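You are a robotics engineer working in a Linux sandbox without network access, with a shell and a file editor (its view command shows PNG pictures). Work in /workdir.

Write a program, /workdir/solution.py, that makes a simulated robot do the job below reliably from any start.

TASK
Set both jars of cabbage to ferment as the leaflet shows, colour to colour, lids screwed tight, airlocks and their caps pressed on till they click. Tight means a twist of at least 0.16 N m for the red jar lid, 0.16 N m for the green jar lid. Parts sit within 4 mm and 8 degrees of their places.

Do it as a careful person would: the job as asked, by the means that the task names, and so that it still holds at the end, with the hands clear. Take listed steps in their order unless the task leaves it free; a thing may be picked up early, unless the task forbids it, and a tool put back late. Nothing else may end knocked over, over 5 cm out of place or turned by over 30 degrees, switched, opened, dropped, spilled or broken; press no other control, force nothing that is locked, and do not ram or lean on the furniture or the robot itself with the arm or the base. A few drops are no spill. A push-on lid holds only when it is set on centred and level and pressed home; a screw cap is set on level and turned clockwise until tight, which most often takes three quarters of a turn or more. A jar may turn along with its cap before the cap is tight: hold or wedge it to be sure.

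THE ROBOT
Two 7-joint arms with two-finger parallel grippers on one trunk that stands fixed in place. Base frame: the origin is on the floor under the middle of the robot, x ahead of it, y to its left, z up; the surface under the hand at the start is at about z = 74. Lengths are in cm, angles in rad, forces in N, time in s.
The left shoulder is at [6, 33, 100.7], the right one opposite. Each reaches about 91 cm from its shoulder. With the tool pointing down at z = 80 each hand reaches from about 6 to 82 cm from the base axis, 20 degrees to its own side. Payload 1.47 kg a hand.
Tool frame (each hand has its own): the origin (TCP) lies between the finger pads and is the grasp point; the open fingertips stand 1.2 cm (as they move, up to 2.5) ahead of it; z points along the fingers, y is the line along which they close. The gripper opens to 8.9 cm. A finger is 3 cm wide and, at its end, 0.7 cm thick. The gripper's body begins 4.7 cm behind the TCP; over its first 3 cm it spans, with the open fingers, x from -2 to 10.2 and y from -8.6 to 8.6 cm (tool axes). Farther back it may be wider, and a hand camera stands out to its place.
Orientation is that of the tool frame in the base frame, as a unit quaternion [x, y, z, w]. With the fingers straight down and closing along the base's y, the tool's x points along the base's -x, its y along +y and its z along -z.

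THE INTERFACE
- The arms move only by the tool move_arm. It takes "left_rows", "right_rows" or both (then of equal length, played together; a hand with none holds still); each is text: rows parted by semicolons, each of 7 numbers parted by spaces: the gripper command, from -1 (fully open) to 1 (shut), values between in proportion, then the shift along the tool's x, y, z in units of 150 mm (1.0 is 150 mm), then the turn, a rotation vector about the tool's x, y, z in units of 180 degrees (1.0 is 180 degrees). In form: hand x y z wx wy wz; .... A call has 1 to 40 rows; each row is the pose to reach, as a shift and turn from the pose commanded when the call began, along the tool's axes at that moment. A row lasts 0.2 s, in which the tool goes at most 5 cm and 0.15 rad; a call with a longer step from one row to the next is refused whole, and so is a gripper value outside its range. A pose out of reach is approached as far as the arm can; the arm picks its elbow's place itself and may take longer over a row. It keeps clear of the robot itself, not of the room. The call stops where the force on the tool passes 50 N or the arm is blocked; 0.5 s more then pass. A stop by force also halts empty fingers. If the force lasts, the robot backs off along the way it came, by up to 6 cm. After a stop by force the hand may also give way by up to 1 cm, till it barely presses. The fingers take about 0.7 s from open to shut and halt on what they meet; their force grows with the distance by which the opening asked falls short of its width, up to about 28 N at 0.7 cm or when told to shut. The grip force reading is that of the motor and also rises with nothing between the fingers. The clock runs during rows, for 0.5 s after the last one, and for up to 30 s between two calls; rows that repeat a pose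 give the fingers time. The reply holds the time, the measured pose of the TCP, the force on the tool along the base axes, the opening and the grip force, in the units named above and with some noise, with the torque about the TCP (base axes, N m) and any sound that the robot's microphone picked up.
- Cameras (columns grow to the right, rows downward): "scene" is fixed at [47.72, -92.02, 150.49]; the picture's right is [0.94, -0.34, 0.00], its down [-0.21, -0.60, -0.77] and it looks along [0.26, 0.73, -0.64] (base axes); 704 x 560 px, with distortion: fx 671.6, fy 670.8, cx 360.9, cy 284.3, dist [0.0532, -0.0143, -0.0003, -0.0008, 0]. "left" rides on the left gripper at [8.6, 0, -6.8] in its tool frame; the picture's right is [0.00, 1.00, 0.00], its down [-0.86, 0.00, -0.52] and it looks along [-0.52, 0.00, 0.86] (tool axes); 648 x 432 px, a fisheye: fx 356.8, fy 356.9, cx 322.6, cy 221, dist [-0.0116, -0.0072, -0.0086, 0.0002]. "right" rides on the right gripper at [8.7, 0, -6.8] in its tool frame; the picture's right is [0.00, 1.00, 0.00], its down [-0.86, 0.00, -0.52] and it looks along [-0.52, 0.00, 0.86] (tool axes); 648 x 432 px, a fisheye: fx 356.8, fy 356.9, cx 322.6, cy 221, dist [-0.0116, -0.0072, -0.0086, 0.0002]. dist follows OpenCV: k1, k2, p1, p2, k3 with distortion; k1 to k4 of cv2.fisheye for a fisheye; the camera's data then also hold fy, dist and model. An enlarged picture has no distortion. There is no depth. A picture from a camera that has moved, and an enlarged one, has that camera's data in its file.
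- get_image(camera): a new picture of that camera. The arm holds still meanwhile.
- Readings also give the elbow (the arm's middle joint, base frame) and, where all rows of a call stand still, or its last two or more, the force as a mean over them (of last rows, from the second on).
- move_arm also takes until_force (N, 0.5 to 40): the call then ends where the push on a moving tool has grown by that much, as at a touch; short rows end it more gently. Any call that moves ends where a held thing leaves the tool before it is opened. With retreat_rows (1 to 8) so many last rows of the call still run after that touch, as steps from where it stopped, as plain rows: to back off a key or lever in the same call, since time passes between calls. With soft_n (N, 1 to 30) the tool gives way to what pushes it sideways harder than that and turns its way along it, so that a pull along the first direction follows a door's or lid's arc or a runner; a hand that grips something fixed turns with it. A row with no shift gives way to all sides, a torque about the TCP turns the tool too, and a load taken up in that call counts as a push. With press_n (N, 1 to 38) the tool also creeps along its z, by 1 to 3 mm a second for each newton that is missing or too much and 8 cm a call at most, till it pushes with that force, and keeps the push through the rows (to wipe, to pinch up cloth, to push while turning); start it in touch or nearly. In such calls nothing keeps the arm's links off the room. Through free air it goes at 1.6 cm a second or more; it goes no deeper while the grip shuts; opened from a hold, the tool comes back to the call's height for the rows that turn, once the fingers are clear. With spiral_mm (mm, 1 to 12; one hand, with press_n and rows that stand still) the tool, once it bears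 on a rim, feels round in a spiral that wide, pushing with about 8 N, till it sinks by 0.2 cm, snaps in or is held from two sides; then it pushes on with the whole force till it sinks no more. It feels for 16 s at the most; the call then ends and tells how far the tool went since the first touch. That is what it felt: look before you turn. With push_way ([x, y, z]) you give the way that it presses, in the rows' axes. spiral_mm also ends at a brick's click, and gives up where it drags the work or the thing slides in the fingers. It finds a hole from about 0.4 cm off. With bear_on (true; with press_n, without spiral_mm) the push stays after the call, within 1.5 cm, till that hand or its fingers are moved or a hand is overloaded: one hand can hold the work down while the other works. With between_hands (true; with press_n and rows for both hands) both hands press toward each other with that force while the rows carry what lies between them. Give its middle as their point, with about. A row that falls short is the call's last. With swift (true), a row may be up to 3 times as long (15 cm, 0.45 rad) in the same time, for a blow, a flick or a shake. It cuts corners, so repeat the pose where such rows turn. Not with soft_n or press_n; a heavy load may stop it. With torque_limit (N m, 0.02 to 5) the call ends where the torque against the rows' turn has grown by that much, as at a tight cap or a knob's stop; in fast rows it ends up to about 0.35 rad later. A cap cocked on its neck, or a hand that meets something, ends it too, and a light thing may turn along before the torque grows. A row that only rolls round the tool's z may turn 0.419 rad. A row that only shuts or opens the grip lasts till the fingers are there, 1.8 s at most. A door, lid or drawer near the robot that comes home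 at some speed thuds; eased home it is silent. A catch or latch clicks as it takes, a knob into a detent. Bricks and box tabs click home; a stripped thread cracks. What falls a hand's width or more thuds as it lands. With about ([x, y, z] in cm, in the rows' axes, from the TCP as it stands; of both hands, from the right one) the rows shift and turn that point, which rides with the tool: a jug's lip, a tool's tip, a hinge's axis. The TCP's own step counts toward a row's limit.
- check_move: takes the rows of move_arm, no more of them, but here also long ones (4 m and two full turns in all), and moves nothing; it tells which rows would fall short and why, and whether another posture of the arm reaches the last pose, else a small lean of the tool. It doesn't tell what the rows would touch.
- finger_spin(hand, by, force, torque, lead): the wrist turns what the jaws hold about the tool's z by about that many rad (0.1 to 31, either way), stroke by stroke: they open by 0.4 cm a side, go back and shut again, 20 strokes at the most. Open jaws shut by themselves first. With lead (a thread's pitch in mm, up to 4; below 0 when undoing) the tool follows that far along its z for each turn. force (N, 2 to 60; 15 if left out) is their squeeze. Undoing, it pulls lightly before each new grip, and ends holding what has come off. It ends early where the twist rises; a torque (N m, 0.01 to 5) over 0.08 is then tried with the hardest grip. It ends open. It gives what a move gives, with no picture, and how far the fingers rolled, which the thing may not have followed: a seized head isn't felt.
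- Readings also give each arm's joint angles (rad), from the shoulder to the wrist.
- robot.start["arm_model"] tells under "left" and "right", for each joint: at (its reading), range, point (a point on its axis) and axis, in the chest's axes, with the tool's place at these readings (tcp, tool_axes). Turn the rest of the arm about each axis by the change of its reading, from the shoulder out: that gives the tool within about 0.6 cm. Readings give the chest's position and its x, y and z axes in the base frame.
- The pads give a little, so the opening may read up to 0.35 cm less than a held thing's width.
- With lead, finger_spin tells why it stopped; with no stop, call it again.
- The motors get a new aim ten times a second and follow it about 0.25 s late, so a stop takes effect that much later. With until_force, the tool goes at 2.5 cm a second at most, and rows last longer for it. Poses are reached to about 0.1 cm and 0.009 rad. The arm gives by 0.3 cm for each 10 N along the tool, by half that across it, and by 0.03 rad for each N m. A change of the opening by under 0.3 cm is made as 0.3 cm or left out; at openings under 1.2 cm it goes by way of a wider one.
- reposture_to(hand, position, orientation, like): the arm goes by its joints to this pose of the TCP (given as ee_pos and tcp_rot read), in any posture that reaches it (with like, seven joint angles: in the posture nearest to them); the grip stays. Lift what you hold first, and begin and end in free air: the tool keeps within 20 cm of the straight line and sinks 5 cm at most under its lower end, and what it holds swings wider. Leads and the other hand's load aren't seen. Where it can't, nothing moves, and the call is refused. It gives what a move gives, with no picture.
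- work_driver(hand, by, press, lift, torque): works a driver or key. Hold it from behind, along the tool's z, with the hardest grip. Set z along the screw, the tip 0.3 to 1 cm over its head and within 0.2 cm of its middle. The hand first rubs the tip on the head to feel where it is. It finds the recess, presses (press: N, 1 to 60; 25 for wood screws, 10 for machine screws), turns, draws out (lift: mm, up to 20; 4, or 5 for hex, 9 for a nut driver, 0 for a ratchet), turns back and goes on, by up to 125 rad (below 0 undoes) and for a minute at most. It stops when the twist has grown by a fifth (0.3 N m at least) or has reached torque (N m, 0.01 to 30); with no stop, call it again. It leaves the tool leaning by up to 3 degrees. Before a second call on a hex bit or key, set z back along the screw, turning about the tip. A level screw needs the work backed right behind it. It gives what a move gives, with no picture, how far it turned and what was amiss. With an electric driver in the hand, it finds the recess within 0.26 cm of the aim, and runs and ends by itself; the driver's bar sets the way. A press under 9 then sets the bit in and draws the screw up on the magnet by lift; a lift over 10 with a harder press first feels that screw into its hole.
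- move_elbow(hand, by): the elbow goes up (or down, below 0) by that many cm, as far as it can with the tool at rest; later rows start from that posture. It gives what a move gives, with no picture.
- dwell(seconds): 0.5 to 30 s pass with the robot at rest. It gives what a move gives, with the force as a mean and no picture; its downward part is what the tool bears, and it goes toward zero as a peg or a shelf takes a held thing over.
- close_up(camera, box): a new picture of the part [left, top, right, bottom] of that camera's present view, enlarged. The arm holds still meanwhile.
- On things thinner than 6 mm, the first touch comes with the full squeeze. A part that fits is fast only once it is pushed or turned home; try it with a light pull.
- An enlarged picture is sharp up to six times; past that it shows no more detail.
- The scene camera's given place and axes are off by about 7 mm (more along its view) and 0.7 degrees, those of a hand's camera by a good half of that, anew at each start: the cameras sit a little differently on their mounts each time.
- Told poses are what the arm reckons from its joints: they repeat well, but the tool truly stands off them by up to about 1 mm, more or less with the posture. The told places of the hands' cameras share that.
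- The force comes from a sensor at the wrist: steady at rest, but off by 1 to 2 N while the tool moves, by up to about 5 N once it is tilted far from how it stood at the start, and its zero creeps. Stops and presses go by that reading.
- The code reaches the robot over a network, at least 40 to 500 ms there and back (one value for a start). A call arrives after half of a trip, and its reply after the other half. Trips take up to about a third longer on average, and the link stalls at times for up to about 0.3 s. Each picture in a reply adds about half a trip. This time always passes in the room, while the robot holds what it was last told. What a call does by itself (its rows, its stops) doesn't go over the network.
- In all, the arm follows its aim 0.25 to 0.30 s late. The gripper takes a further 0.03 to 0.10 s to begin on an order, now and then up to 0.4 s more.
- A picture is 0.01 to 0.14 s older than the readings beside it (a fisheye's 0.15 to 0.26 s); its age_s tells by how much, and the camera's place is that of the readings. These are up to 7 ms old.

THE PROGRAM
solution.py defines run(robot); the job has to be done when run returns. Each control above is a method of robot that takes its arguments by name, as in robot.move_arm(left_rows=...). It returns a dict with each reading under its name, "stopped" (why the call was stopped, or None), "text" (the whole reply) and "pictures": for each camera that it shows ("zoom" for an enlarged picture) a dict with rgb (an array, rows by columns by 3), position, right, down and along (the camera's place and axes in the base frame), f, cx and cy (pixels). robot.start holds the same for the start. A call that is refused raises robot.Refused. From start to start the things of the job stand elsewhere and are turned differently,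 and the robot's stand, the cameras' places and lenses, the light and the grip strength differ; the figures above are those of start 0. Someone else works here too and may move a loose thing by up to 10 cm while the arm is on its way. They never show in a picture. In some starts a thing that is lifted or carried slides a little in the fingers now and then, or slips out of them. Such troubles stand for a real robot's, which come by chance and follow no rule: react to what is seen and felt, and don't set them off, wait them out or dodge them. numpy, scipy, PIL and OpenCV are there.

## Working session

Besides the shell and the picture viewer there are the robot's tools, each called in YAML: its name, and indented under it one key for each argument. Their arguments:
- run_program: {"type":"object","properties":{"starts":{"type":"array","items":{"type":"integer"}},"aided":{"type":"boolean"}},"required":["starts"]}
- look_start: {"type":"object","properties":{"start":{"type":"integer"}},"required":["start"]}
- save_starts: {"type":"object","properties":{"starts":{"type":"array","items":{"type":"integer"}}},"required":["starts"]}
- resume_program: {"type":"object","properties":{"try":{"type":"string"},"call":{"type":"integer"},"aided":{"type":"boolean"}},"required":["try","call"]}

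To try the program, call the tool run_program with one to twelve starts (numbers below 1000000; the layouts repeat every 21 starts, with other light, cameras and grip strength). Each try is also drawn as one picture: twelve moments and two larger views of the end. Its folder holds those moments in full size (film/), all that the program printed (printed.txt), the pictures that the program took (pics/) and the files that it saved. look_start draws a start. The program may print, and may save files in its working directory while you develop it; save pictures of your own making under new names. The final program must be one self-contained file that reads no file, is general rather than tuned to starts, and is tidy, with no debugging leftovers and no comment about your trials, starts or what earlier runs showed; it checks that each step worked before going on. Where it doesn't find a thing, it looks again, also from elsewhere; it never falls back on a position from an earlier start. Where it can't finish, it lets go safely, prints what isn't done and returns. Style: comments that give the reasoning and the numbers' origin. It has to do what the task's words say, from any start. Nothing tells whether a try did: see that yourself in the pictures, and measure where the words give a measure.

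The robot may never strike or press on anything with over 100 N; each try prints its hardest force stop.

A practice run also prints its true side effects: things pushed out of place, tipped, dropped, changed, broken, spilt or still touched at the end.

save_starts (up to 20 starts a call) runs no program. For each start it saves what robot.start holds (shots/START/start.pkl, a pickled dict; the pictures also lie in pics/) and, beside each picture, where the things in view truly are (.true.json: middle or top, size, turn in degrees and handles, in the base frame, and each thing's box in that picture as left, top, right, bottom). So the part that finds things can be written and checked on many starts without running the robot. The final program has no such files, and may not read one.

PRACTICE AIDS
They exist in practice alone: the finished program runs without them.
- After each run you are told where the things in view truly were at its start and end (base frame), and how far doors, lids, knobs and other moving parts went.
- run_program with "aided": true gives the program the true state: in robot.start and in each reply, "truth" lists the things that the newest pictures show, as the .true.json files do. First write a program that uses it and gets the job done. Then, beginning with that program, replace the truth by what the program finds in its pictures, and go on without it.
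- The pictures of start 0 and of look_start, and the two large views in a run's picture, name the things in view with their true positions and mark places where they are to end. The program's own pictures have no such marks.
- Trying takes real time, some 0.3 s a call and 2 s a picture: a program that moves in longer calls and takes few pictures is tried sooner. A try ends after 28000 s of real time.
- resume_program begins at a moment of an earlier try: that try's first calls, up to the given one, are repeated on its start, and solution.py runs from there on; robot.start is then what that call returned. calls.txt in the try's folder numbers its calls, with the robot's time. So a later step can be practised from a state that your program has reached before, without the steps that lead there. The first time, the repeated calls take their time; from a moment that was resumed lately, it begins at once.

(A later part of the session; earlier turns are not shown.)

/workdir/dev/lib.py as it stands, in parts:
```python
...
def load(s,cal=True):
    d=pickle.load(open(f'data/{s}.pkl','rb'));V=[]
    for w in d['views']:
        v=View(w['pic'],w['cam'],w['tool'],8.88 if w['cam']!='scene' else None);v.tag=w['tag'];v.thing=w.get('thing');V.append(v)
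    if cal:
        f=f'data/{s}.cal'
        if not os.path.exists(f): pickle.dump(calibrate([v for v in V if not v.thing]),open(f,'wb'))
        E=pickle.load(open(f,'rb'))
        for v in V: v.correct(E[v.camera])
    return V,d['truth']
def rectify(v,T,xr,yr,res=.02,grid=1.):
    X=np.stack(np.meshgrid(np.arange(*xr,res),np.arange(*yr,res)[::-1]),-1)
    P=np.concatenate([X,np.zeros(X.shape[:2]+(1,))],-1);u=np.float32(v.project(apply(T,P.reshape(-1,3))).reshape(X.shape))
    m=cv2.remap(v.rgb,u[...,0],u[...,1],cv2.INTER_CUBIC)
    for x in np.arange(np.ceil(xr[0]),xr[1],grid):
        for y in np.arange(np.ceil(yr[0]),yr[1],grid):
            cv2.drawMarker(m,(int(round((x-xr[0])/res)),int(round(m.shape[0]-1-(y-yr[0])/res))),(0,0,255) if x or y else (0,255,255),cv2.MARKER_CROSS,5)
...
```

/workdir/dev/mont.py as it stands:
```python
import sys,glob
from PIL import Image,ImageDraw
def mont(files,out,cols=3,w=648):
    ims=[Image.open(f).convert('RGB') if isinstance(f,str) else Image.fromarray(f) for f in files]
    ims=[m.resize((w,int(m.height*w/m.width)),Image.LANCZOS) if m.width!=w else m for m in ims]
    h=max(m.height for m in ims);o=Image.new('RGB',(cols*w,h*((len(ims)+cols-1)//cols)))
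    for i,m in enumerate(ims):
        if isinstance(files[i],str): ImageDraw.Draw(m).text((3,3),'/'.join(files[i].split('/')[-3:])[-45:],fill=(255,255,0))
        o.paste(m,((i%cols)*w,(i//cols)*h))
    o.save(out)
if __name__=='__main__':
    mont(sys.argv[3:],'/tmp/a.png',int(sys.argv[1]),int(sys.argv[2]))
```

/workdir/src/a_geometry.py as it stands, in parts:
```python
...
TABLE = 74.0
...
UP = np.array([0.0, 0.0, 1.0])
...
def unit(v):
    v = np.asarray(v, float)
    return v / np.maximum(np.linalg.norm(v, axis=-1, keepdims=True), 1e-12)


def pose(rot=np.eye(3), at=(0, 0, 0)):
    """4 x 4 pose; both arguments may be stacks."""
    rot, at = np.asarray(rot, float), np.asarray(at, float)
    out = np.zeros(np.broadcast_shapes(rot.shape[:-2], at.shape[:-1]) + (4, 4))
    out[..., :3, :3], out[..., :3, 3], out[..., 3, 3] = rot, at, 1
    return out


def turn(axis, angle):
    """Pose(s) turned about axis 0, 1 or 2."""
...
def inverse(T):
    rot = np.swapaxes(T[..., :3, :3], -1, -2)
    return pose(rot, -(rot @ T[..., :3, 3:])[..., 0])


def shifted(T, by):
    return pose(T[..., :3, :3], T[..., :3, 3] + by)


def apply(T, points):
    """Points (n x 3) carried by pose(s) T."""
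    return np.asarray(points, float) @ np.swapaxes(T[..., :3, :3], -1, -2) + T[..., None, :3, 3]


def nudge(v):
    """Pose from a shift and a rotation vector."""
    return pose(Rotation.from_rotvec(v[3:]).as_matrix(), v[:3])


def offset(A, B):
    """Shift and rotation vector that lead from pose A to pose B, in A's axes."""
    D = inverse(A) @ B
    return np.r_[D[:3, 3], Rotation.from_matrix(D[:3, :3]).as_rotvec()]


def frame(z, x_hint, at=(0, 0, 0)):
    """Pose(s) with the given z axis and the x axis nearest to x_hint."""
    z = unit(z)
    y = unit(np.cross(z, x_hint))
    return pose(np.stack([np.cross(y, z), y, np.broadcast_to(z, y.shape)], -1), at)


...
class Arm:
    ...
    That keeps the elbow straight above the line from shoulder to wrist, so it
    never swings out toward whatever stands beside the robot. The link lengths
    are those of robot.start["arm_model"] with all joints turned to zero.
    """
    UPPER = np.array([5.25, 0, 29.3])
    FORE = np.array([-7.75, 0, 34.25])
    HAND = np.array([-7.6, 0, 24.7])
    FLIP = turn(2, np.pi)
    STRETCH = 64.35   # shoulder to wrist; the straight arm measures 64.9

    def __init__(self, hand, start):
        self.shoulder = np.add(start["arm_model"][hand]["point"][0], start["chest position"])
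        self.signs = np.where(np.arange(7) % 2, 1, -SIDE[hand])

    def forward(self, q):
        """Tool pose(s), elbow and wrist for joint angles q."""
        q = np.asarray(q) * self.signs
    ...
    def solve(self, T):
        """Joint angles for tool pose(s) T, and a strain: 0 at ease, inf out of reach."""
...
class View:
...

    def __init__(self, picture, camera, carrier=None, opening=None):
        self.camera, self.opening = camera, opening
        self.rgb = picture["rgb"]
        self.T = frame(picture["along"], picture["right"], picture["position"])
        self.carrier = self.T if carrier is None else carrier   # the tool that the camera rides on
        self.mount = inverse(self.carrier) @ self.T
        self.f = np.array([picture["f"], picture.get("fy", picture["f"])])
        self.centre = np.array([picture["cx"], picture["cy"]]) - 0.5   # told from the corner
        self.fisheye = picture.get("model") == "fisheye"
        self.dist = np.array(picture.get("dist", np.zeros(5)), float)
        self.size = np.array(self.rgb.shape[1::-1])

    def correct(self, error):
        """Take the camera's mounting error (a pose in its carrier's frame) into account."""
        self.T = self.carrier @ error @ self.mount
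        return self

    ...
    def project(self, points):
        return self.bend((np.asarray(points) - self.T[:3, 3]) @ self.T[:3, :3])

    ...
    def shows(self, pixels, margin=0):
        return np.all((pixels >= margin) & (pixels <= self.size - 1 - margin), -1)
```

View /tmp/a.png

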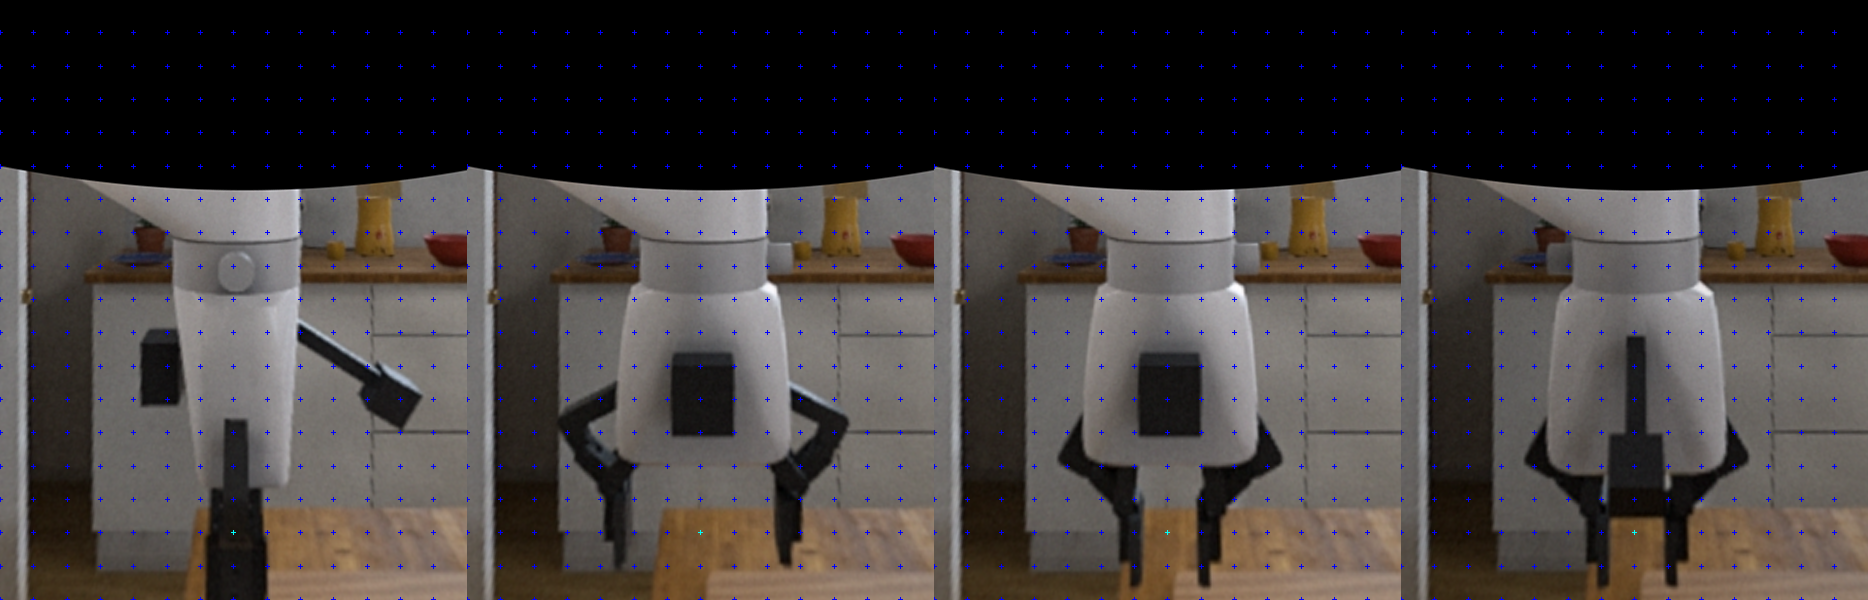

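```bash
cd /workdir && cat > src/c_shapes.py <<'E'


# ------------------------------------------------------------------ shapes

class Piece:
    """A convex piece: a rectangle of half sides `flats`, grown by a radius at each height.

    `colour` is what the cameras look for ("own": the colour of the set; None: clear glass
    or plain wood). A piece that `faces` some way shows from that side only.
    """

    def __init__(self, colour, profile, flats=(0, 0), at=(0, 0, 0), lean=0.0, faces=None):
        self.colour, self.flats, self.faces = colour, np.array(flats, float), faces
        self.place = pose(at=at) @ turn(0, lean)
        radii, heights = np.array(profile, float).T
        self.radius, self.low, self.high = radii.max(), heights.min(), heights.max()
        around = (np.arange(48) + 0.5) * np.pi / 24
        ring = np.c_[np.cos(around), np.sin(around)]
        self.points = apply(self.place, np.unique(np.vstack(
            [np.c_[np.sign(ring) * flats + r * ring, np.full(48, z)] for r, z in profile]), axis=0))
        self.solid = min(self.high - self.low, self.radius + self.flats.min()) > 0   # else a print
        self.within = inverse(self.place)

    def distance(self, points):
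        x, y, z = apply(self.within, points).T
        x, y = np.abs(x) - self.flats[0], np.abs(y) - self.flats[1]
        return corner(corner(x, y) - self.radius, np.maximum(z - self.high, self.low - z))


def corner(a, b):
    """Signed distance from a corner, given those from its two sides."""
    return np.hypot(np.maximum(a, 0), np.maximum(b, 0)) + np.minimum(np.maximum(a, b), 0)


# The set's parts as measured in enlarged pictures, in cm. Each has its origin in the
# middle of its foot and its z axis up when it is in use.
POCKET = 6.05   # from the stand's middle, red at -x
SHAPES = {
    "jar": [Piece("cabbage", [(0.8, 0.3), (0.8, 10.2)], (1.95, 1.95)),
            Piece(None, [(1.5, 0), (1.5, 11.0)], (1.5, 1.5)),
            Piece(None, [(2.65, 11.0), (2.65, 13.7)])]
           + [Piece(colour, [(0, low), (0, high)], (1.95, 0), (0, 3 * s, 0), faces=(0, s, 0))
              for colour, low, high in (("grey", 4.5, 7.0), ("own", 7.0, 7.4)) for s in (1, -1)],
    "weight": [Piece("grey", [(2.1, 0), (2.2, 0.1), (2.2, 0.9), (2.1, 1.0)]),
               Piece("grey", [(0.1, 1.0), (0.1, 3.1)], (1.2, 0.3))],
    "lid": [Piece("own", [(3.0, 0), (3.0, 1.6), (2.9, 1.7)]),
            Piece("dark", [(0.9, 1.7), (0.9, 2.5), (0.8, 2.6)], faces=UP)],
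    "airlock": [Piece("own", [(0.7, 1.05), (1.6, 1.6), (1.6, 7.1)]),
                Piece("own", [(0.25, 0), (0.42, 0.2), (0.42, 1.1)])],
    "float": [Piece("grey", [(1.1, 0), (1.1, 3.4), (0.7, 3.75), (0.1, 3.9)])],
    "cap": [Piece("own", [(1.9, 0), (1.9, 1.05), (1.2, 1.3), (0.1, 1.42)])],
    "stand": [Piece(colour, [(0.7, 3.2)], at=(x, y, 0), faces=UP)
              for colour, x in (("red", -POCKET), ("green", POCKET)) for y in (-4.4, 4.4)]
             + [Piece(None, [(1.0, 0), (1.0, 3.2)], (11.5, 4.5))],
    "board": [Piece("board", [(1.5, 0), (1.5, 1.6)], (11.25, 13.5))],
    "leaflet": [Piece("grey", [(0.1, 0), (0.1, 29.7)], (21, 0), lean=-0.47)],
}
CABBAGE = {"red": "purple", "green": "pale"}


class Thing:
    """Something on the table, of a kind in SHAPES, at the pose T."""

    def __init__(self, kind, colour=None, T=None):
        self.kind, self.colour, self.T = kind, colour, T
        self.pieces = SHAPES[kind]
        self.solids = [piece for piece in self.pieces if piece.solid]
        names = {"own": colour, "cabbage": CABBAGE.get(colour)}
        self.marks = [(piece, names.get(piece.colour, piece.colour))
                      for piece in self.pieces if piece.colour]
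        self.points = np.vstack([piece.points for piece in self.solids])
        self.middle = (self.points.min(0) + self.points.max(0)) / 2
        self.radius = np.linalg.norm(self.points - self.middle, axis=1).max()

    def __str__(self):
        return f"{self.colour} {self.kind}" if self.colour else self.kind

    @property
    def centre(self):
        return apply(self.T, [self.middle])[0]

    def distance(self, points):
        local = apply(inverse(self.T), points)
        return np.min([piece.distance(local) for piece in self.solids], axis=0)


def tip_ahead(opening):
    """How far the fingertips stand ahead of the TCP; they swing on links of 5.5 cm."""
    return np.sqrt(5.5**2 - (opening / 2 - 0.9) ** 2) - 3.0


def finger_blocks(opening):
    """Corners of the pads and of the thicker parts behind them, in the tool frame."""
    tip, inner = tip_ahead(opening), opening / 2
    profiles = ([(0, 0), (0.7, 0), (0, -3.7), (0.7, -3.7)],
                [(0, -1.4), (1.3, -1.4), (0, -5.5), (1.3, -5.5)],
                [(1.0, -3.6), (2.0, -4.0), (4.8, -7.0), (0.5, -8.0)])
    return [np.array([(x, s * (inner + y), tip + z) for y, z in profile for x in (-1.5, 1.5)])
            for profile in profiles for s in (1, -1)]
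E
cat > src/d_vision.py <<'E'


# ------------------------------------------------------------------ vision

# Hue ramps in degrees (none, full, full, none) once the table's colour is balanced.
HUES = {"purple": (-80, -60, -16, -6), "red": (-20, -10, 12, 20), "wood": (12, 20, 40, 46),
        "pale": (39, 46, 72, 88), "green": (65, 88, 155, 175)}
TABLE_TINT = np.array([1.46, 1.0, 0.52])   # red, green and blue of the table in neutral light


def likeness(rgb, colours):
    """How much each pixel (floats, 0 to 1) looks like each of the colours."""
    hue, saturation, value = cv2.split(cv2.cvtColor(rgb, cv2.COLOR_RGB2HSV))
    hue = np.where(hue > 240, hue - 360, hue)

    def ramp(x, none, full):
        return np.clip((x - none) / (full - none), 0, 1)

    def like(colour):
        if colour == "dark":
            return ramp(value, 0.42, 0.3) * ramp(saturation * value, 0.2, 0.1)
        if colour == "grey":
            return ramp(saturation, 0.34, 0.2) * ramp(value, 0.2, 0.3)
        if colour == "board":   # pinker than the table
            return like("wood") * ramp(rgb[..., 2] / (rgb[..., 1] + 1e-3), 0.52, 0.68)
        a, b, c, d = HUES[colour]
        return (np.minimum(ramp(hue, a, b), ramp(hue, d, c))
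                * ramp(saturation, 0.12, 0.22) * ramp(value, 0.06, 0.12))

    return np.stack([like(colour) for colour in colours], -1)


def colours_at(view, pixels):
    pixels = np.float32(pixels)
    return np.float32(cv2.remap(view.rgb, pixels, None, cv2.INTER_LINEAR) * view.gain)


def white_balance(views):
    """Gains that give the table, which fills most of these pictures, its usual colour."""
    spots = np.stack(np.meshgrid(np.arange(46.0, 90), np.arange(-62.0, 50), [TABLE]), -1)[:, :, 0]
    samples = []
    for view in views:
        pixels = view.project(spots)
        x, y = pixels[view.shows(pixels)].astype(int).T
        samples.append(view.rgb[y, x] + 1.0)
    samples = np.vstack(samples)
    ratios = samples / samples[:, 1:2]
    ratios = ratios[ratios[:, 2] < np.percentile(ratios[:, 2], 40)]   # neither boards nor glare
    return TABLE_TINT / np.median(ratios, 0) / 255


def cover(view, blocks):
    """Marks the parts of the picture that these convex sets of points hide."""
    for block in blocks:
        pixels = view.project((block[:, None] + block[::1 + len(block) // 8]).reshape(-1, 3) / 2)
        hull = cv2.convexHull(np.int32(np.clip(pixels, -5000, 5000)))
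        cv2.fillConvexPoly(view.hidden, hull, 1)
        cv2.polylines(view.hidden, [hull], True, 1, int(view.f[0] / 30))


def in_sight(view, pixels):
    x, y = np.clip(pixels, 0, view.size - 1).astype(int).T
    return view.shows(pixels, 2) & (view.hidden[y, x].T == 0)


def outline(thing, T, view):
    """Points on the thing's outline as the view sees it, with outward normals and colours."""
    eye = (view.T[:3, 3] - T[:3, 3]) @ T[:3, :3]
    axes = T[:3, :3].T @ view.T[:3, :3]

    def flat(points):
        local = (points - eye) @ axes
        return np.float32(local[:, :2] / np.maximum(local[:, 2:], 0.1))

    rims = []
    for index, (piece, colour) in enumerate(thing.marks):
        if piece.faces is None or unit(eye - piece.points[0]) @ piece.faces > 0.3:
            hull = cv2.convexHull(flat(piece.points), returnPoints=False)[:, 0]
            rims.append((index, colour, piece.points[np.r_[hull, hull[0]]]))
    out = []
    for index, colour, rim in rims:
        along = np.r_[0, np.cumsum(np.linalg.norm(np.diff(flat(rim), axis=0), axis=1))]
        count = int(4 + 9 * np.sqrt(along[-1] * np.linalg.norm(eye - rim[0])))
        stops = np.interp((np.arange(count) + 0.5) / count * along[-1], along, np.arange(len(rim)))
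        edge = np.minimum(stops.astype(int), len(rim) - 2)
        tangent = rim[edge + 1] - rim[edge]
        points = rim[edge] + tangent * (stops - edge)[:, None]
        inner = np.zeros(count, bool)   # against another piece of the same colour
        for other, other_colour, other_rim in rims:
            if other != index and other_colour == colour and thing.marks[other][0].solid:
                corners = flat(other_rim)
                side = unit(np.diff(corners, axis=0)) @ [[0, -1], [1, 0]]
                inner |= np.all(flat(points) @ side.T < np.sum(corners[:-1] * side, 1) + 0.002, 1)
        out.append(np.c_[points, tangent, np.full(count, index), inner])
    out = np.vstack(out + [np.zeros((0, 8))])
    normals = unit(np.cross(out[:, 3:6], out[:, :3] - eye)) @ T[:3, :3].T
    points = apply(T, out[:, :3])
    keep = in_sight(view, view.project(points)) & (out[:, 7] == 0)
    return points[keep], normals[keep], out[keep, 6].astype(int)


def find_edges(thing, T, view, reach):
    """Looks across the outline, `reach` cm each way, for the step from the thing's colour.

    Gives the outline's points and normals, how far out the edge lies, and how clear it is.
    """
    points, normals, marks = outline(thing, T, view)
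    if len(points) == 0:
        return points, normals, np.zeros(0), np.zeros(0)
    pixel = np.linalg.norm(points[0] - view.T[:3, 3]) / view.f[0]
    step = max(reach / 8, 0.6 * pixel)
    across = points[:, None] + normals[:, None] * (np.arange(-11, 12) * step)[:, None]
    rgb = colours_at(view, view.project(across))
    names = sorted({colour for _, colour in thing.marks})
    rows = np.arange(len(points))
    like = likeness(rgb, names)[rows, :, np.array([names.index(c) for _, c in thing.marks])[marks]]
    like = (like[:, :-2] + like[:, 1:-1] + like[:, 2:]) / 3
    inside, outside = like[:, :-4], like[:, 4:]
    change = np.linalg.norm(rgb[:, 4:-2] - rgb[:, 2:-4], axis=-1)
    merit = np.sqrt(change) * (inside + 0.05) * (1.2 - outside) * (1 - (np.arange(-8, 9) / 14) ** 2)
    best = 1 + np.argmax(merit[:, 1:-1], 1)
    before, at, after = (change[rows, best + k] for k in (-1, 0, 1))
    fraction = np.clip((after - before) / np.maximum(2 * (2 * at - before - after), 1e-3), -1, 1)
    clear = inside[rows, best] * np.maximum(1 - outside[rows, best], np.minimum(3 * at, 0.5))
    return points, normals, (best - 8 + fraction) * step, clear


def fit(thing, T, views, reaches=(1.0, 0.7, 0.5, 0.3, 0.2, 0.2), spread=(3, 3, 3, 1, 1, 1)):
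    """Moves the pose T till the thing's outline lies on the pictures' edges.

    `spread` tells how far T may be off (cm and rad, in the thing's axes). Gives the pose
    and the share of the outline that the pictures bear out.
    """
    middle = pose(at=thing.middle)
    first = pivot = T @ middle
    pull = np.diag(1 / np.square(spread))
    score = 0.0
    for reach in reaches:
        normal, right = pull.copy(), pull @ offset(pivot, first)
        agreed = []
        for view in views:
            points, normals, gaps, clear = find_edges(thing, T, view, reach)
            if len(gaps) < 8:
                continue
            noise = 0.03 + 0.7 * np.linalg.norm(pivot[:3, 3] - view.T[:3, 3]) / view.f[0]
            normals = normals @ T[:3, :3]
            J = np.c_[normals, np.cross((points - pivot[:3, 3]) @ T[:3, :3], normals)]
            # Each picture may be shifted as a whole by what is left of its camera's error.
            shift = np.zeros(3)
            for _ in range(3):
                left = gaps - normals @ shift
                weights = clear / (1 + (left / (noise + reach / 4)) ** 2) ** 2 / noise**2
                A, b = J.T * weights @ J, J.T * weights @ gaps
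                share = np.linalg.inv(A[:3, :3] + np.eye(3) / 0.06**2)
                shift = share @ b[:3]
            normal += A - A[:, :3] @ share @ A[:3]
            right += b - A[:, :3] @ shift
            agreed.append(clear * np.exp(-(left / (noise + 0.06)) ** 2 / 2 - shift @ shift / 0.5))
        if not agreed:
            return T, 0.0
        pivot = pivot @ nudge(np.linalg.solve(normal + np.diag([1, 1, 1, 30, 30, 30]), right))
        T = pivot @ inverse(middle)
        score = np.concatenate(agreed).mean()
    return T, score
E
python3 - <<'E'
s=open('/workdir/src/a_geometry.py').read()
s=s.replace('''    def __init__(self, picture, camera, carrier=None, opening=None):
        self.camera, self.opening = camera, opening
        self.rgb = picture["rgb"]
''','''    def __init__(self, picture, camera, carrier=None):
        self.camera, self.rgb = camera, picture["rgb"]
        self.gain = np.ones(3) / 255
        self.hidden = np.zeros(self.rgb.shape[:2], np.uint8)
''')
s=s.replace("STRETCH = 64.35 ","STRETCH = 64.7 ")
open('/workdir/src/a_geometry.py','w').write(s)
s=open('/workdir/dev/lib.py').read()
s=s.replace(",8.88 if w['cam']!='scene' else None)",")")
s=s.replace("""        for v in V: v.correct(E[v.camera])
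""","""        for v in V:
            v.correct(E[v.camera])
            if v.camera!='scene': cover(v,[apply(v.carrier,b) for b in finger_blocks(8.88)])
        for c in E:
            g=white_balance([v for v in V if v.camera==c and not v.thing])
            for v in V:
                if v.camera==c: v.gain=g
""")
s+='''
NAMES={'jar stand':('stand',None),'red cabbage jar':('jar','red'),'white cabbage jar':('jar','green'),'glass weight':('weight',None),'airlock float':('float',None),'red jar lid':('lid','red'),'green jar lid':('lid','green'),'red airlock':('airlock','red'),'green airlock':('airlock','green'),'red airlock cap':('cap','red'),'green airlock cap':('cap','green'),'fermenting set right board':('board',None),'fermenting set left board':('board',None),'fermenting set leaflet':('leaflet',None)}
def true_thing(t):
    th=Thing(*NAMES[t['name']]);th.T=pose(at=t['centre'])@turn(2,np.radians(t['yaw']))@turn(0,np.pi/2 if t['tilt']>60 else 0)@pose(at=-th.middle);return th
def draw(v,things,size=300,T=None,edges=False,rad=None):
    things=things if isinstance(things,list) else [things];th=things[0];T0=th.T if T is None else T
    if size:
        c=apply(T0,[th.middle])[0];u=v.project(c);r=(rad or th.radius*1.15)*v.f[0]/np.linalg.norm(c-v.T[:3,3]);k=size/2/r
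        im=cv2.warpAffine(v.rgb,np.array([[k,0,size/2-k*u[0]],[0,k,size/2-k*u[1]]]),(size,size));f=lambda p:(v.project(p)-u)*k+size/2
    else: im=v.rgb.copy();f=v.project
    for th in things:
        p,n,g,cl=find_edges(th,th.T if T is None else T,v,.3)
        for a in f(p): cv2.circle(im,tuple(np.int32(a*8)),8,(0,0,255),-1,cv2.LINE_AA,3)
        if edges:
            for a,w in zip(f(p+n*g[:,None]),cl): cv2.circle(im,tuple(np.int32(a*8)),8,(0,255,255) if w>.5 else (0,0,0),-1,cv2.LINE_AA,3)
    return im
def label(im,t): cv2.putText(im,t,(2,12),0,.42,(255,255,255),1,cv2.LINE_AA);return im
'''
open('/workdir/dev/lib.py','w').write(s)
E
cat > /tmp/t.py <<'E'
exec(open('dev/lib.py').read())
for s in range(0,20):
    V,tr=load(s);row=[]
    for cam in('left','right'):
        v=[v for v in V if v.camera==cam and 'float' in v.tag][1];c=v.rgb[300:350,300:350].reshape(-1,3).mean(0)
        row+=[TABLE_TINT/255/v.gain,c/c[1],c*v.gain/(c*v.gain)[1]]
    print(s,*[r[[0,2]].round(2) for r in row])
E
time python3 /tmp/t.py
```

```text
0 [1.4  0.49] [1.05 0.9 ] [1.09 0.94] [1.66 0.44] [1.   0.92] [0.88 1.09]
1 [1.43 0.51] [1.03 0.95] [1.06 0.96] [1.45 0.49] [1.01 0.97] [1.02 1.03]
2 [1.37 0.52] [1.06 0.89] [1.13 0.89] [1.62 0.47] [1.13 0.9 ] [1.02 1.01]
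3 [1.4  0.55] [1.02 1.  ] [1.06 0.94] [1.38 0.54] [0.99 1.  ] [1.05 0.96]
4 [1.38 0.52] [0.99 0.99] [1.05 0.99] [1.48 0.51] [1.05 0.97] [1.04 0.99]
5 [1.43 0.49] [1.11 0.88] [1.13 0.92] [1.37 0.53] [1.   0.97] [1.06 0.94]
6 [1.38 0.52] [0.98 0.98] [1.04 0.99] [1.4  0.51] [0.97 1.  ] [1.01 1.01]
7 [1.41 0.48] [0.98 1.01] [1.01 1.09] [1.45 0.48] [1.17 0.81] [1.18 0.88]
8 [1.29 0.54] [1.02 0.91] [1.16 0.88] [1.4  0.52] [1.01 0.98] [1.05 0.99]
9 [1.41 0.52] [1.07 0.9 ] [1.11 0.9 ] [1.42 0.53] [1. 1.] [1.03 0.98]
10 [1.46 0.49] [1.08 0.9 ] [1.08 0.95] [1.51 0.47] [1.08 0.92] [1.04 1.01]
11 [1.36 0.51] [0.98 0.95] [1.04 0.98] [1.43 0.51] [1.04 0.92] [1.06 0.94]
12 [1.31 0.56] [0.96 1.  ] [1.07 0.94] [1.34 0.54] [0.94 1.01] [1.03 0.97]
13 [1.38 0.52] [1.08 0.89] [1.14 0.89] [1.44 0.48] [1.11 0.79] [1.12 0.86]
14 [1.41 0.5 ] [1.05 0.91] [1.09 0.95] [1.42 0.5 ] [1.05 0.92] [1.08 0.95]
15 [1.39 0.51] [1.09 0.87] [1.15 0.89] [1.38 0.53] [1.06 0.9 ] [1.12 0.88]
16 [1.38 0.51] [1.01 0.95] [1.06 0.96] [1.4  0.52] [1.04 0.93] [1.09 0.93]
17 [1.33 0.56] [1.02 0.96] [1.12 0.89] [1.36 0.56] [0.97 1.03] [1.04 0.96]
18 [1.39 0.53] [1.02 0.97] [1.07 0.94] [1.43 0.52] [1.01 1.  ] [1.03 0.99]
19 [1.38 0.51] [1.02 0.93] [1.08 0.95] [1.36 0.49] [0.95 0.95] [1.02 1.02]
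real	0m1.769s
user	0m1.122s
sys	0m0.567s
```

```bash
cd /workdir && sed -i 's/\[1.46, 1.0, 0.52\]/[1.38, 1.0, 0.535]/' src/d_vision.py && cat > /tmp/t.py <<'E'
exec(open('dev/lib.py').read())
V,tr=load(int(sys.argv[1]));ims=[]
for t in tr:
    vs=[v for v in V if v.thing==t]
    if not vs: continue
    th=true_thing(t);T0=th.T;t0=time.time();th.T,sc=fit(th,th.T,vs)
    print(th,round(sc,2),th.centre-t['centre'],np.degrees(offset(T0,th.T)[3:]).round(1),t['tilt'],round(time.time()-t0,3))
    ims+=[draw(v,th,320,edges=True) for v in vs]
mont(ims[:24],'/tmp/a.png',6,320)
E
python3 /tmp/t.py 1
```

```text
stand 0.8 [ 0.118 -0.105  0.227] [ 0.3  1.4 -0.5] 0 0.022
red jar 0.56 [ 0.018 -0.21  -0.417] [-1.1 -1.7 -0.4] 0 0.013
weight 0.93 [-0.187 -0.092  0.006] [ 1.1 -4.1 -1.7] 0 0.013
float 0.92 [-0.109 -0.102  0.233] [-0.6 -4.4  7.6] 0 0.009
green jar 0.53 [ 0.123  0.354 -0.383] [-2.  -4.6 -0.4] 0 0.011
weight 0.96 [-0.023  0.053  0.078] [-1.3 -3.1  7.3] 0 0.012
float 0.98 [0.01  0.087 0.26 ] [-0.4  4.4 -2.6] 0 0.008
red lid 0.95 [ 0.043  0.019 -0.015] [-1.1 -0.8 -3. ] 0 0.012
red airlock 0.11 [ 0.047  0.279 -1.212] [-5.   0.3  0.6] 90 0.013
red cap 0.89 [-0.005 -0.072  0.328] [6.1 2.8 0.2] 0 0.008
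green lid 0.86 [-0.188  0.008 -0.013] [ 0.7  0.4 -6.8] 0 0.011
green airlock 0.12 [-0.523 -0.652 -0.344] [-16.   -1.6  11.9] 90 0.012
green cap 0.8 [-0.121 -0.101  0.355] [  0.6  -0.7 -11.1] 0 0.015
```

View /tmp/a.png

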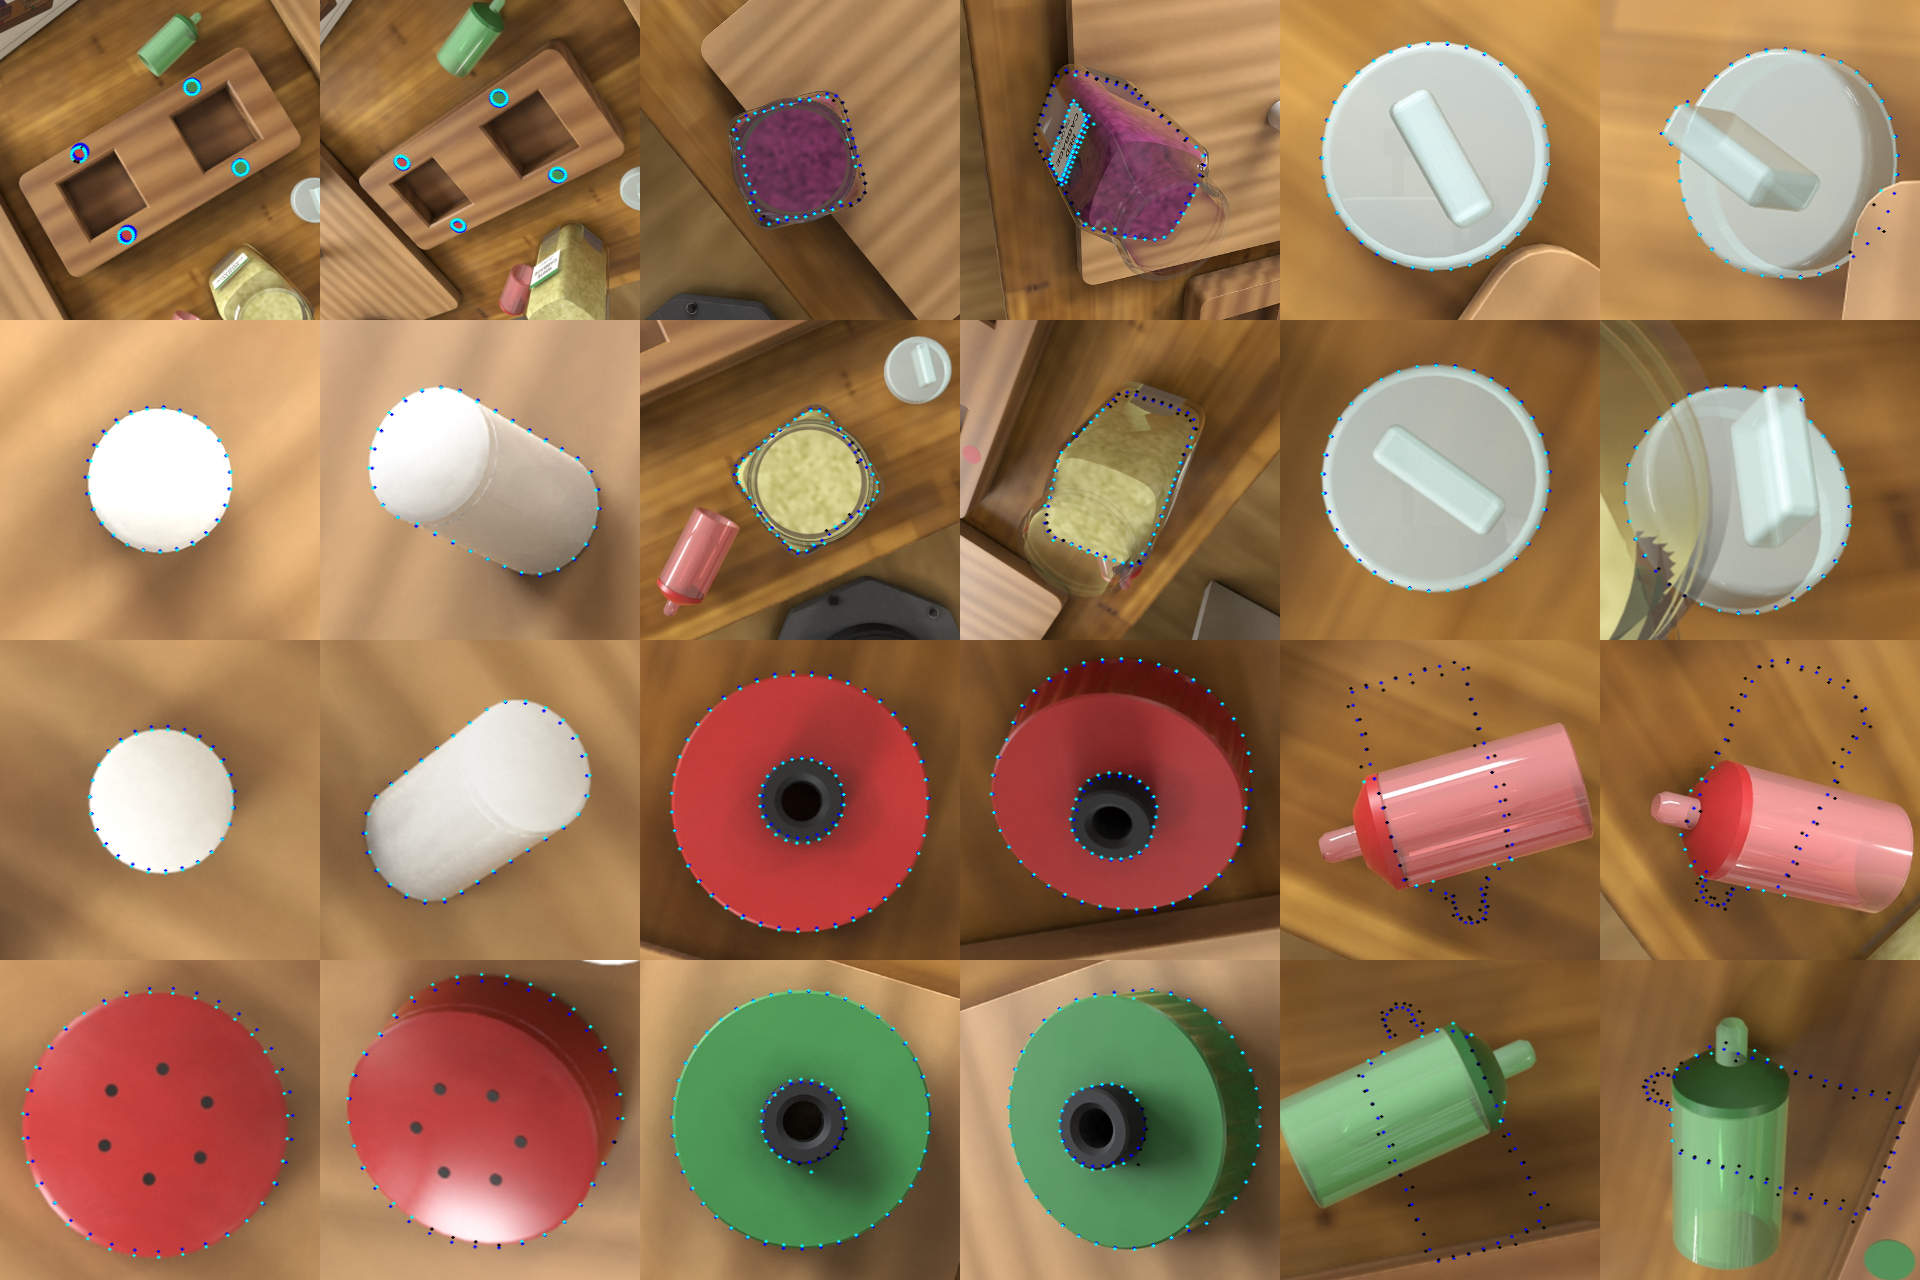

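```bash
cd /workdir && python3 - <<'E'
s=open('src/d_vision.py').read()
a=s.index("    rims = []\n");b=s.index("        along = np.r_[0, np.cumsum")
s=s[:a]+'''    rims = []
    for index, (piece, _) in enumerate(thing.marks):
        in_front = piece.faces is not None and unit(eye - piece.points[0]) @ piece.faces > 0.3
        if in_front or piece.solid:
            hull = cv2.convexHull(flat(piece.points), returnPoints=False)[:, 0]
            rims.append((index, in_front, piece.points[np.r_[hull, hull[0]]]))
    out = []
    for index, in_front, rim in rims:
'''+s[b:]
s=s.replace('''inner = np.zeros(count, bool)   # against another piece of the same colour
        for other, other_colour, other_rim in rims:
            if other != index and other_colour == colour and thing.marks[other][0].solid:''','''inner = np.zeros(count, bool)   # behind another piece
        for other, _, other_rim in rims:
            if other != index and not in_front and thing.marks[other][0].solid:''')
open('src/d_vision.py','w').write(s)
s=open('src/c_shapes.py').read()
s=s.replace("(1.2, 0.3))]","(1.2, 0.3), faces=UP)]").replace("(0.42, 1.1)])]","(0.42, 1.1)], faces=-UP)]")
open('src/c_shapes.py','w').write(s)
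E
cat > dev/dims.py <<'E'
exec(open('dev/lib.py').read())
M={'cap':([1.9,0,1.9,1.05,1.6,1.3,1.42],lambda p:[Piece('own',[(p[0],p[1]),(p[2],p[3]),(p[4],p[5]),(.1,p[6])])]),
'float':([1.1,0,1.1,3.4,.8,3.75,3.9],lambda p:[Piece('grey',[(p[0],p[1]),(p[2],p[3]),(p[4],p[5]),(.1,p[6])])]),
'lid':([3,0,3,1.7,.9,2.5,1.7],lambda p:[Piece('own',[(p[0],p[1]),(p[2],p[3]-.1),(p[2]-.1,p[3])]),Piece('dark',[(p[4],p[6]),(p[4],p[5]),(p[4]-.1,p[5]+.1)],faces=UP)]),
'weight':([2.2,0,1,1.2,.3,3.1],lambda p:[Piece('grey',[(p[0]-.1,p[1]),(p[0],p[1]+.1),(p[0],p[2]-.1),(p[0]-.1,p[2])]),Piece('grey',[(.1,p[2]),(.1,p[5]-.1),(0.01,p[5])],(p[3],p[4]),faces=UP)]),
'airlock':([.7,1.05,1.6,1.6,1.6,7.1,.25,0,.42,.2],lambda p:[Piece('own',[(p[0],p[1]),(p[2],p[3]),(p[4],p[5])]),Piece('own',[(p[6],p[7]),(p[8],p[9]),(p[8],1.1)],faces=-UP)]),
'stand':([.7,6.05,4.4,3.2],lambda p:[Piece(c,[(p[0],p[3])],at=(x*p[1],y*p[2],0),faces=UP) for c,x in(('red',-1),('green',1)) for y in(-1,1)]+[Piece(None,[(1.0,0),(1.0,3.2)],(11.5,4.5))]),
'jar':([.8,2.75,.3,10.2,1.95,4.5,7,7.4,3],lambda p:[Piece('cabbage',[(p[0],p[2]),(p[0],p[3])],(p[1]-p[0],)*2),Piece(None,[(1.5,0),(1.5,11.0)],(1.5,1.5)),Piece(None,[(2.65,11.0),(2.65,13.7)])]+[Piece(c,[(0,l),(0,h)],(p[4],0),(0,p[8]*s,0),faces=(0,s,0)) for c,l,h in(('grey',p[5],p[6]),('own',p[6],p[7])) for s in(1,-1)])}
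I={k:[] for k in M}
for s in range(20):
    V,tr=load(s)
    for t in tr:
        vs=[v for v in V if v.thing==t]
        if not vs: continue
        th=true_thing(t)
        if t['tilt']!=(90 if th.kind=='airlock' else 0): continue
        c=np.array(t['centre']);sp=(.3,.1,.3,.003,1,.003) if th.kind=='airlock' else (.3,.3,.1,.003,.003,.1)
        R=[fit(th,pose(at=c)@turn(2,k*np.pi/2)@pose(at=-c)@th.T,vs,spread=sp) for k in range({'airlock':4,'jar':2}.get(th.kind,1))]
        T,sc=max(R,key=lambda r:r[1])
        if sc>.3: I[th.kind].append([th.colour,T,vs,sp,np.r_[c[:2],np.mean(t['foot_top_z'])],s])
for k in sys.argv[1:] or M:
    p0,mk=M[k];p=np.array(p0,float);mid=Thing(k).middle
    for it in range(4):
        SHAPES[k]=mk(p);D=[]
        for j,e in enumerate(I[k]):
            th=Thing(k,e[0]);T=e[1];T=shifted(T,[0,0,e[4][2]-apply(T,[mid])[0][2]]);e[1],sc=fit(th,T,e[2],(.4,.3,.2,.2),spread=e[3]);T=e[1]
            for v in e[2]:
                P,n,g,cl=find_edges(th,T,v,.25);m=outline(th,T,v)[2];nl=n@T[:3,:3]
                D.append((np.sum(apply(inverse(T),P)*nl,1)+g,nl,m,cl/(1+(g/.1)**2),(e[4]-apply(T,[mid])[0])@T[:3,:3]))
        def res(p):
            pcs=[q for q in mk(p) if q.colour];out=[(p-p0)*1.]
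            for h,n,m,w,off in D:
                r=h-np.array([(q.points@n.T).max(0) for q in pcs])[m,np.arange(len(m))]-n@off
                A=np.r_[n*w[:,None]/.03,np.eye(3)/.1];b=np.r_[r*w/.03,0,0,0];out.append(b-A@np.linalg.solve(A.T@A,A.T@b))
            return np.concatenate(out)
        o=least_squares(res,p,diff_step=1e-3,max_nfev=8);p=o.x
    err=np.array([apply(e[1],[mid])[0]-e[4] for e in I[k]])
    print(k,len(I[k]),p,'rms',np.sqrt(np.mean(o.fun**2))*.03,'err',err.mean(0),err.std(0))
E
time python3 dev/dims.py
```

```text
cap 33 [1.896 0.021 1.916 1.322 1.6   1.3   1.42 ] rms 0.011160082714917582 err [-0.033 -0.026  0.002] [0.091 0.072 0.039]
float 40 [1.082 0.069 1.082 3.797 0.8   3.75  3.9  ] rms 0.00799803419558474 err [-0.034 -0.043  0.003] [0.086 0.089 0.032]
lid 33 [2.978 0.049 2.979 1.848 0.948 2.553 1.817] rms 0.010219926195833283 err [-0.038 -0.035  0.015] [0.11  0.069 0.039]
weight 31 [2.185 0.024 1.165 1.151 0.246 3.136] rms 0.011521256867705448 err [-0.032 -0.026  0.012] [0.108 0.088 0.036]
airlock 34 [ 0.785  1.09   1.605  1.705  1.575  7.069  0.289 -0.01   0.418  0.206] rms 0.013982213693365511 err [-0.044 -0.03   0.011] [0.106 0.08  0.047]
stand 20 [0.69  6.179 4.393 3.29 ] rms 0.01171980458063304 err [-0.019 -0.052  0.004] [0.106 0.08  0.029]
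jar 27 [ 1.044  2.712  0.641 10.106  1.904  4.477  7.006  7.482  3.013] rms 0.02257137345016178 err [-0.022 -0.018  0.001] [0.097 0.083 0.055]
real	0m14.543s
user	0m17.682s
sys	0m0.712s
```

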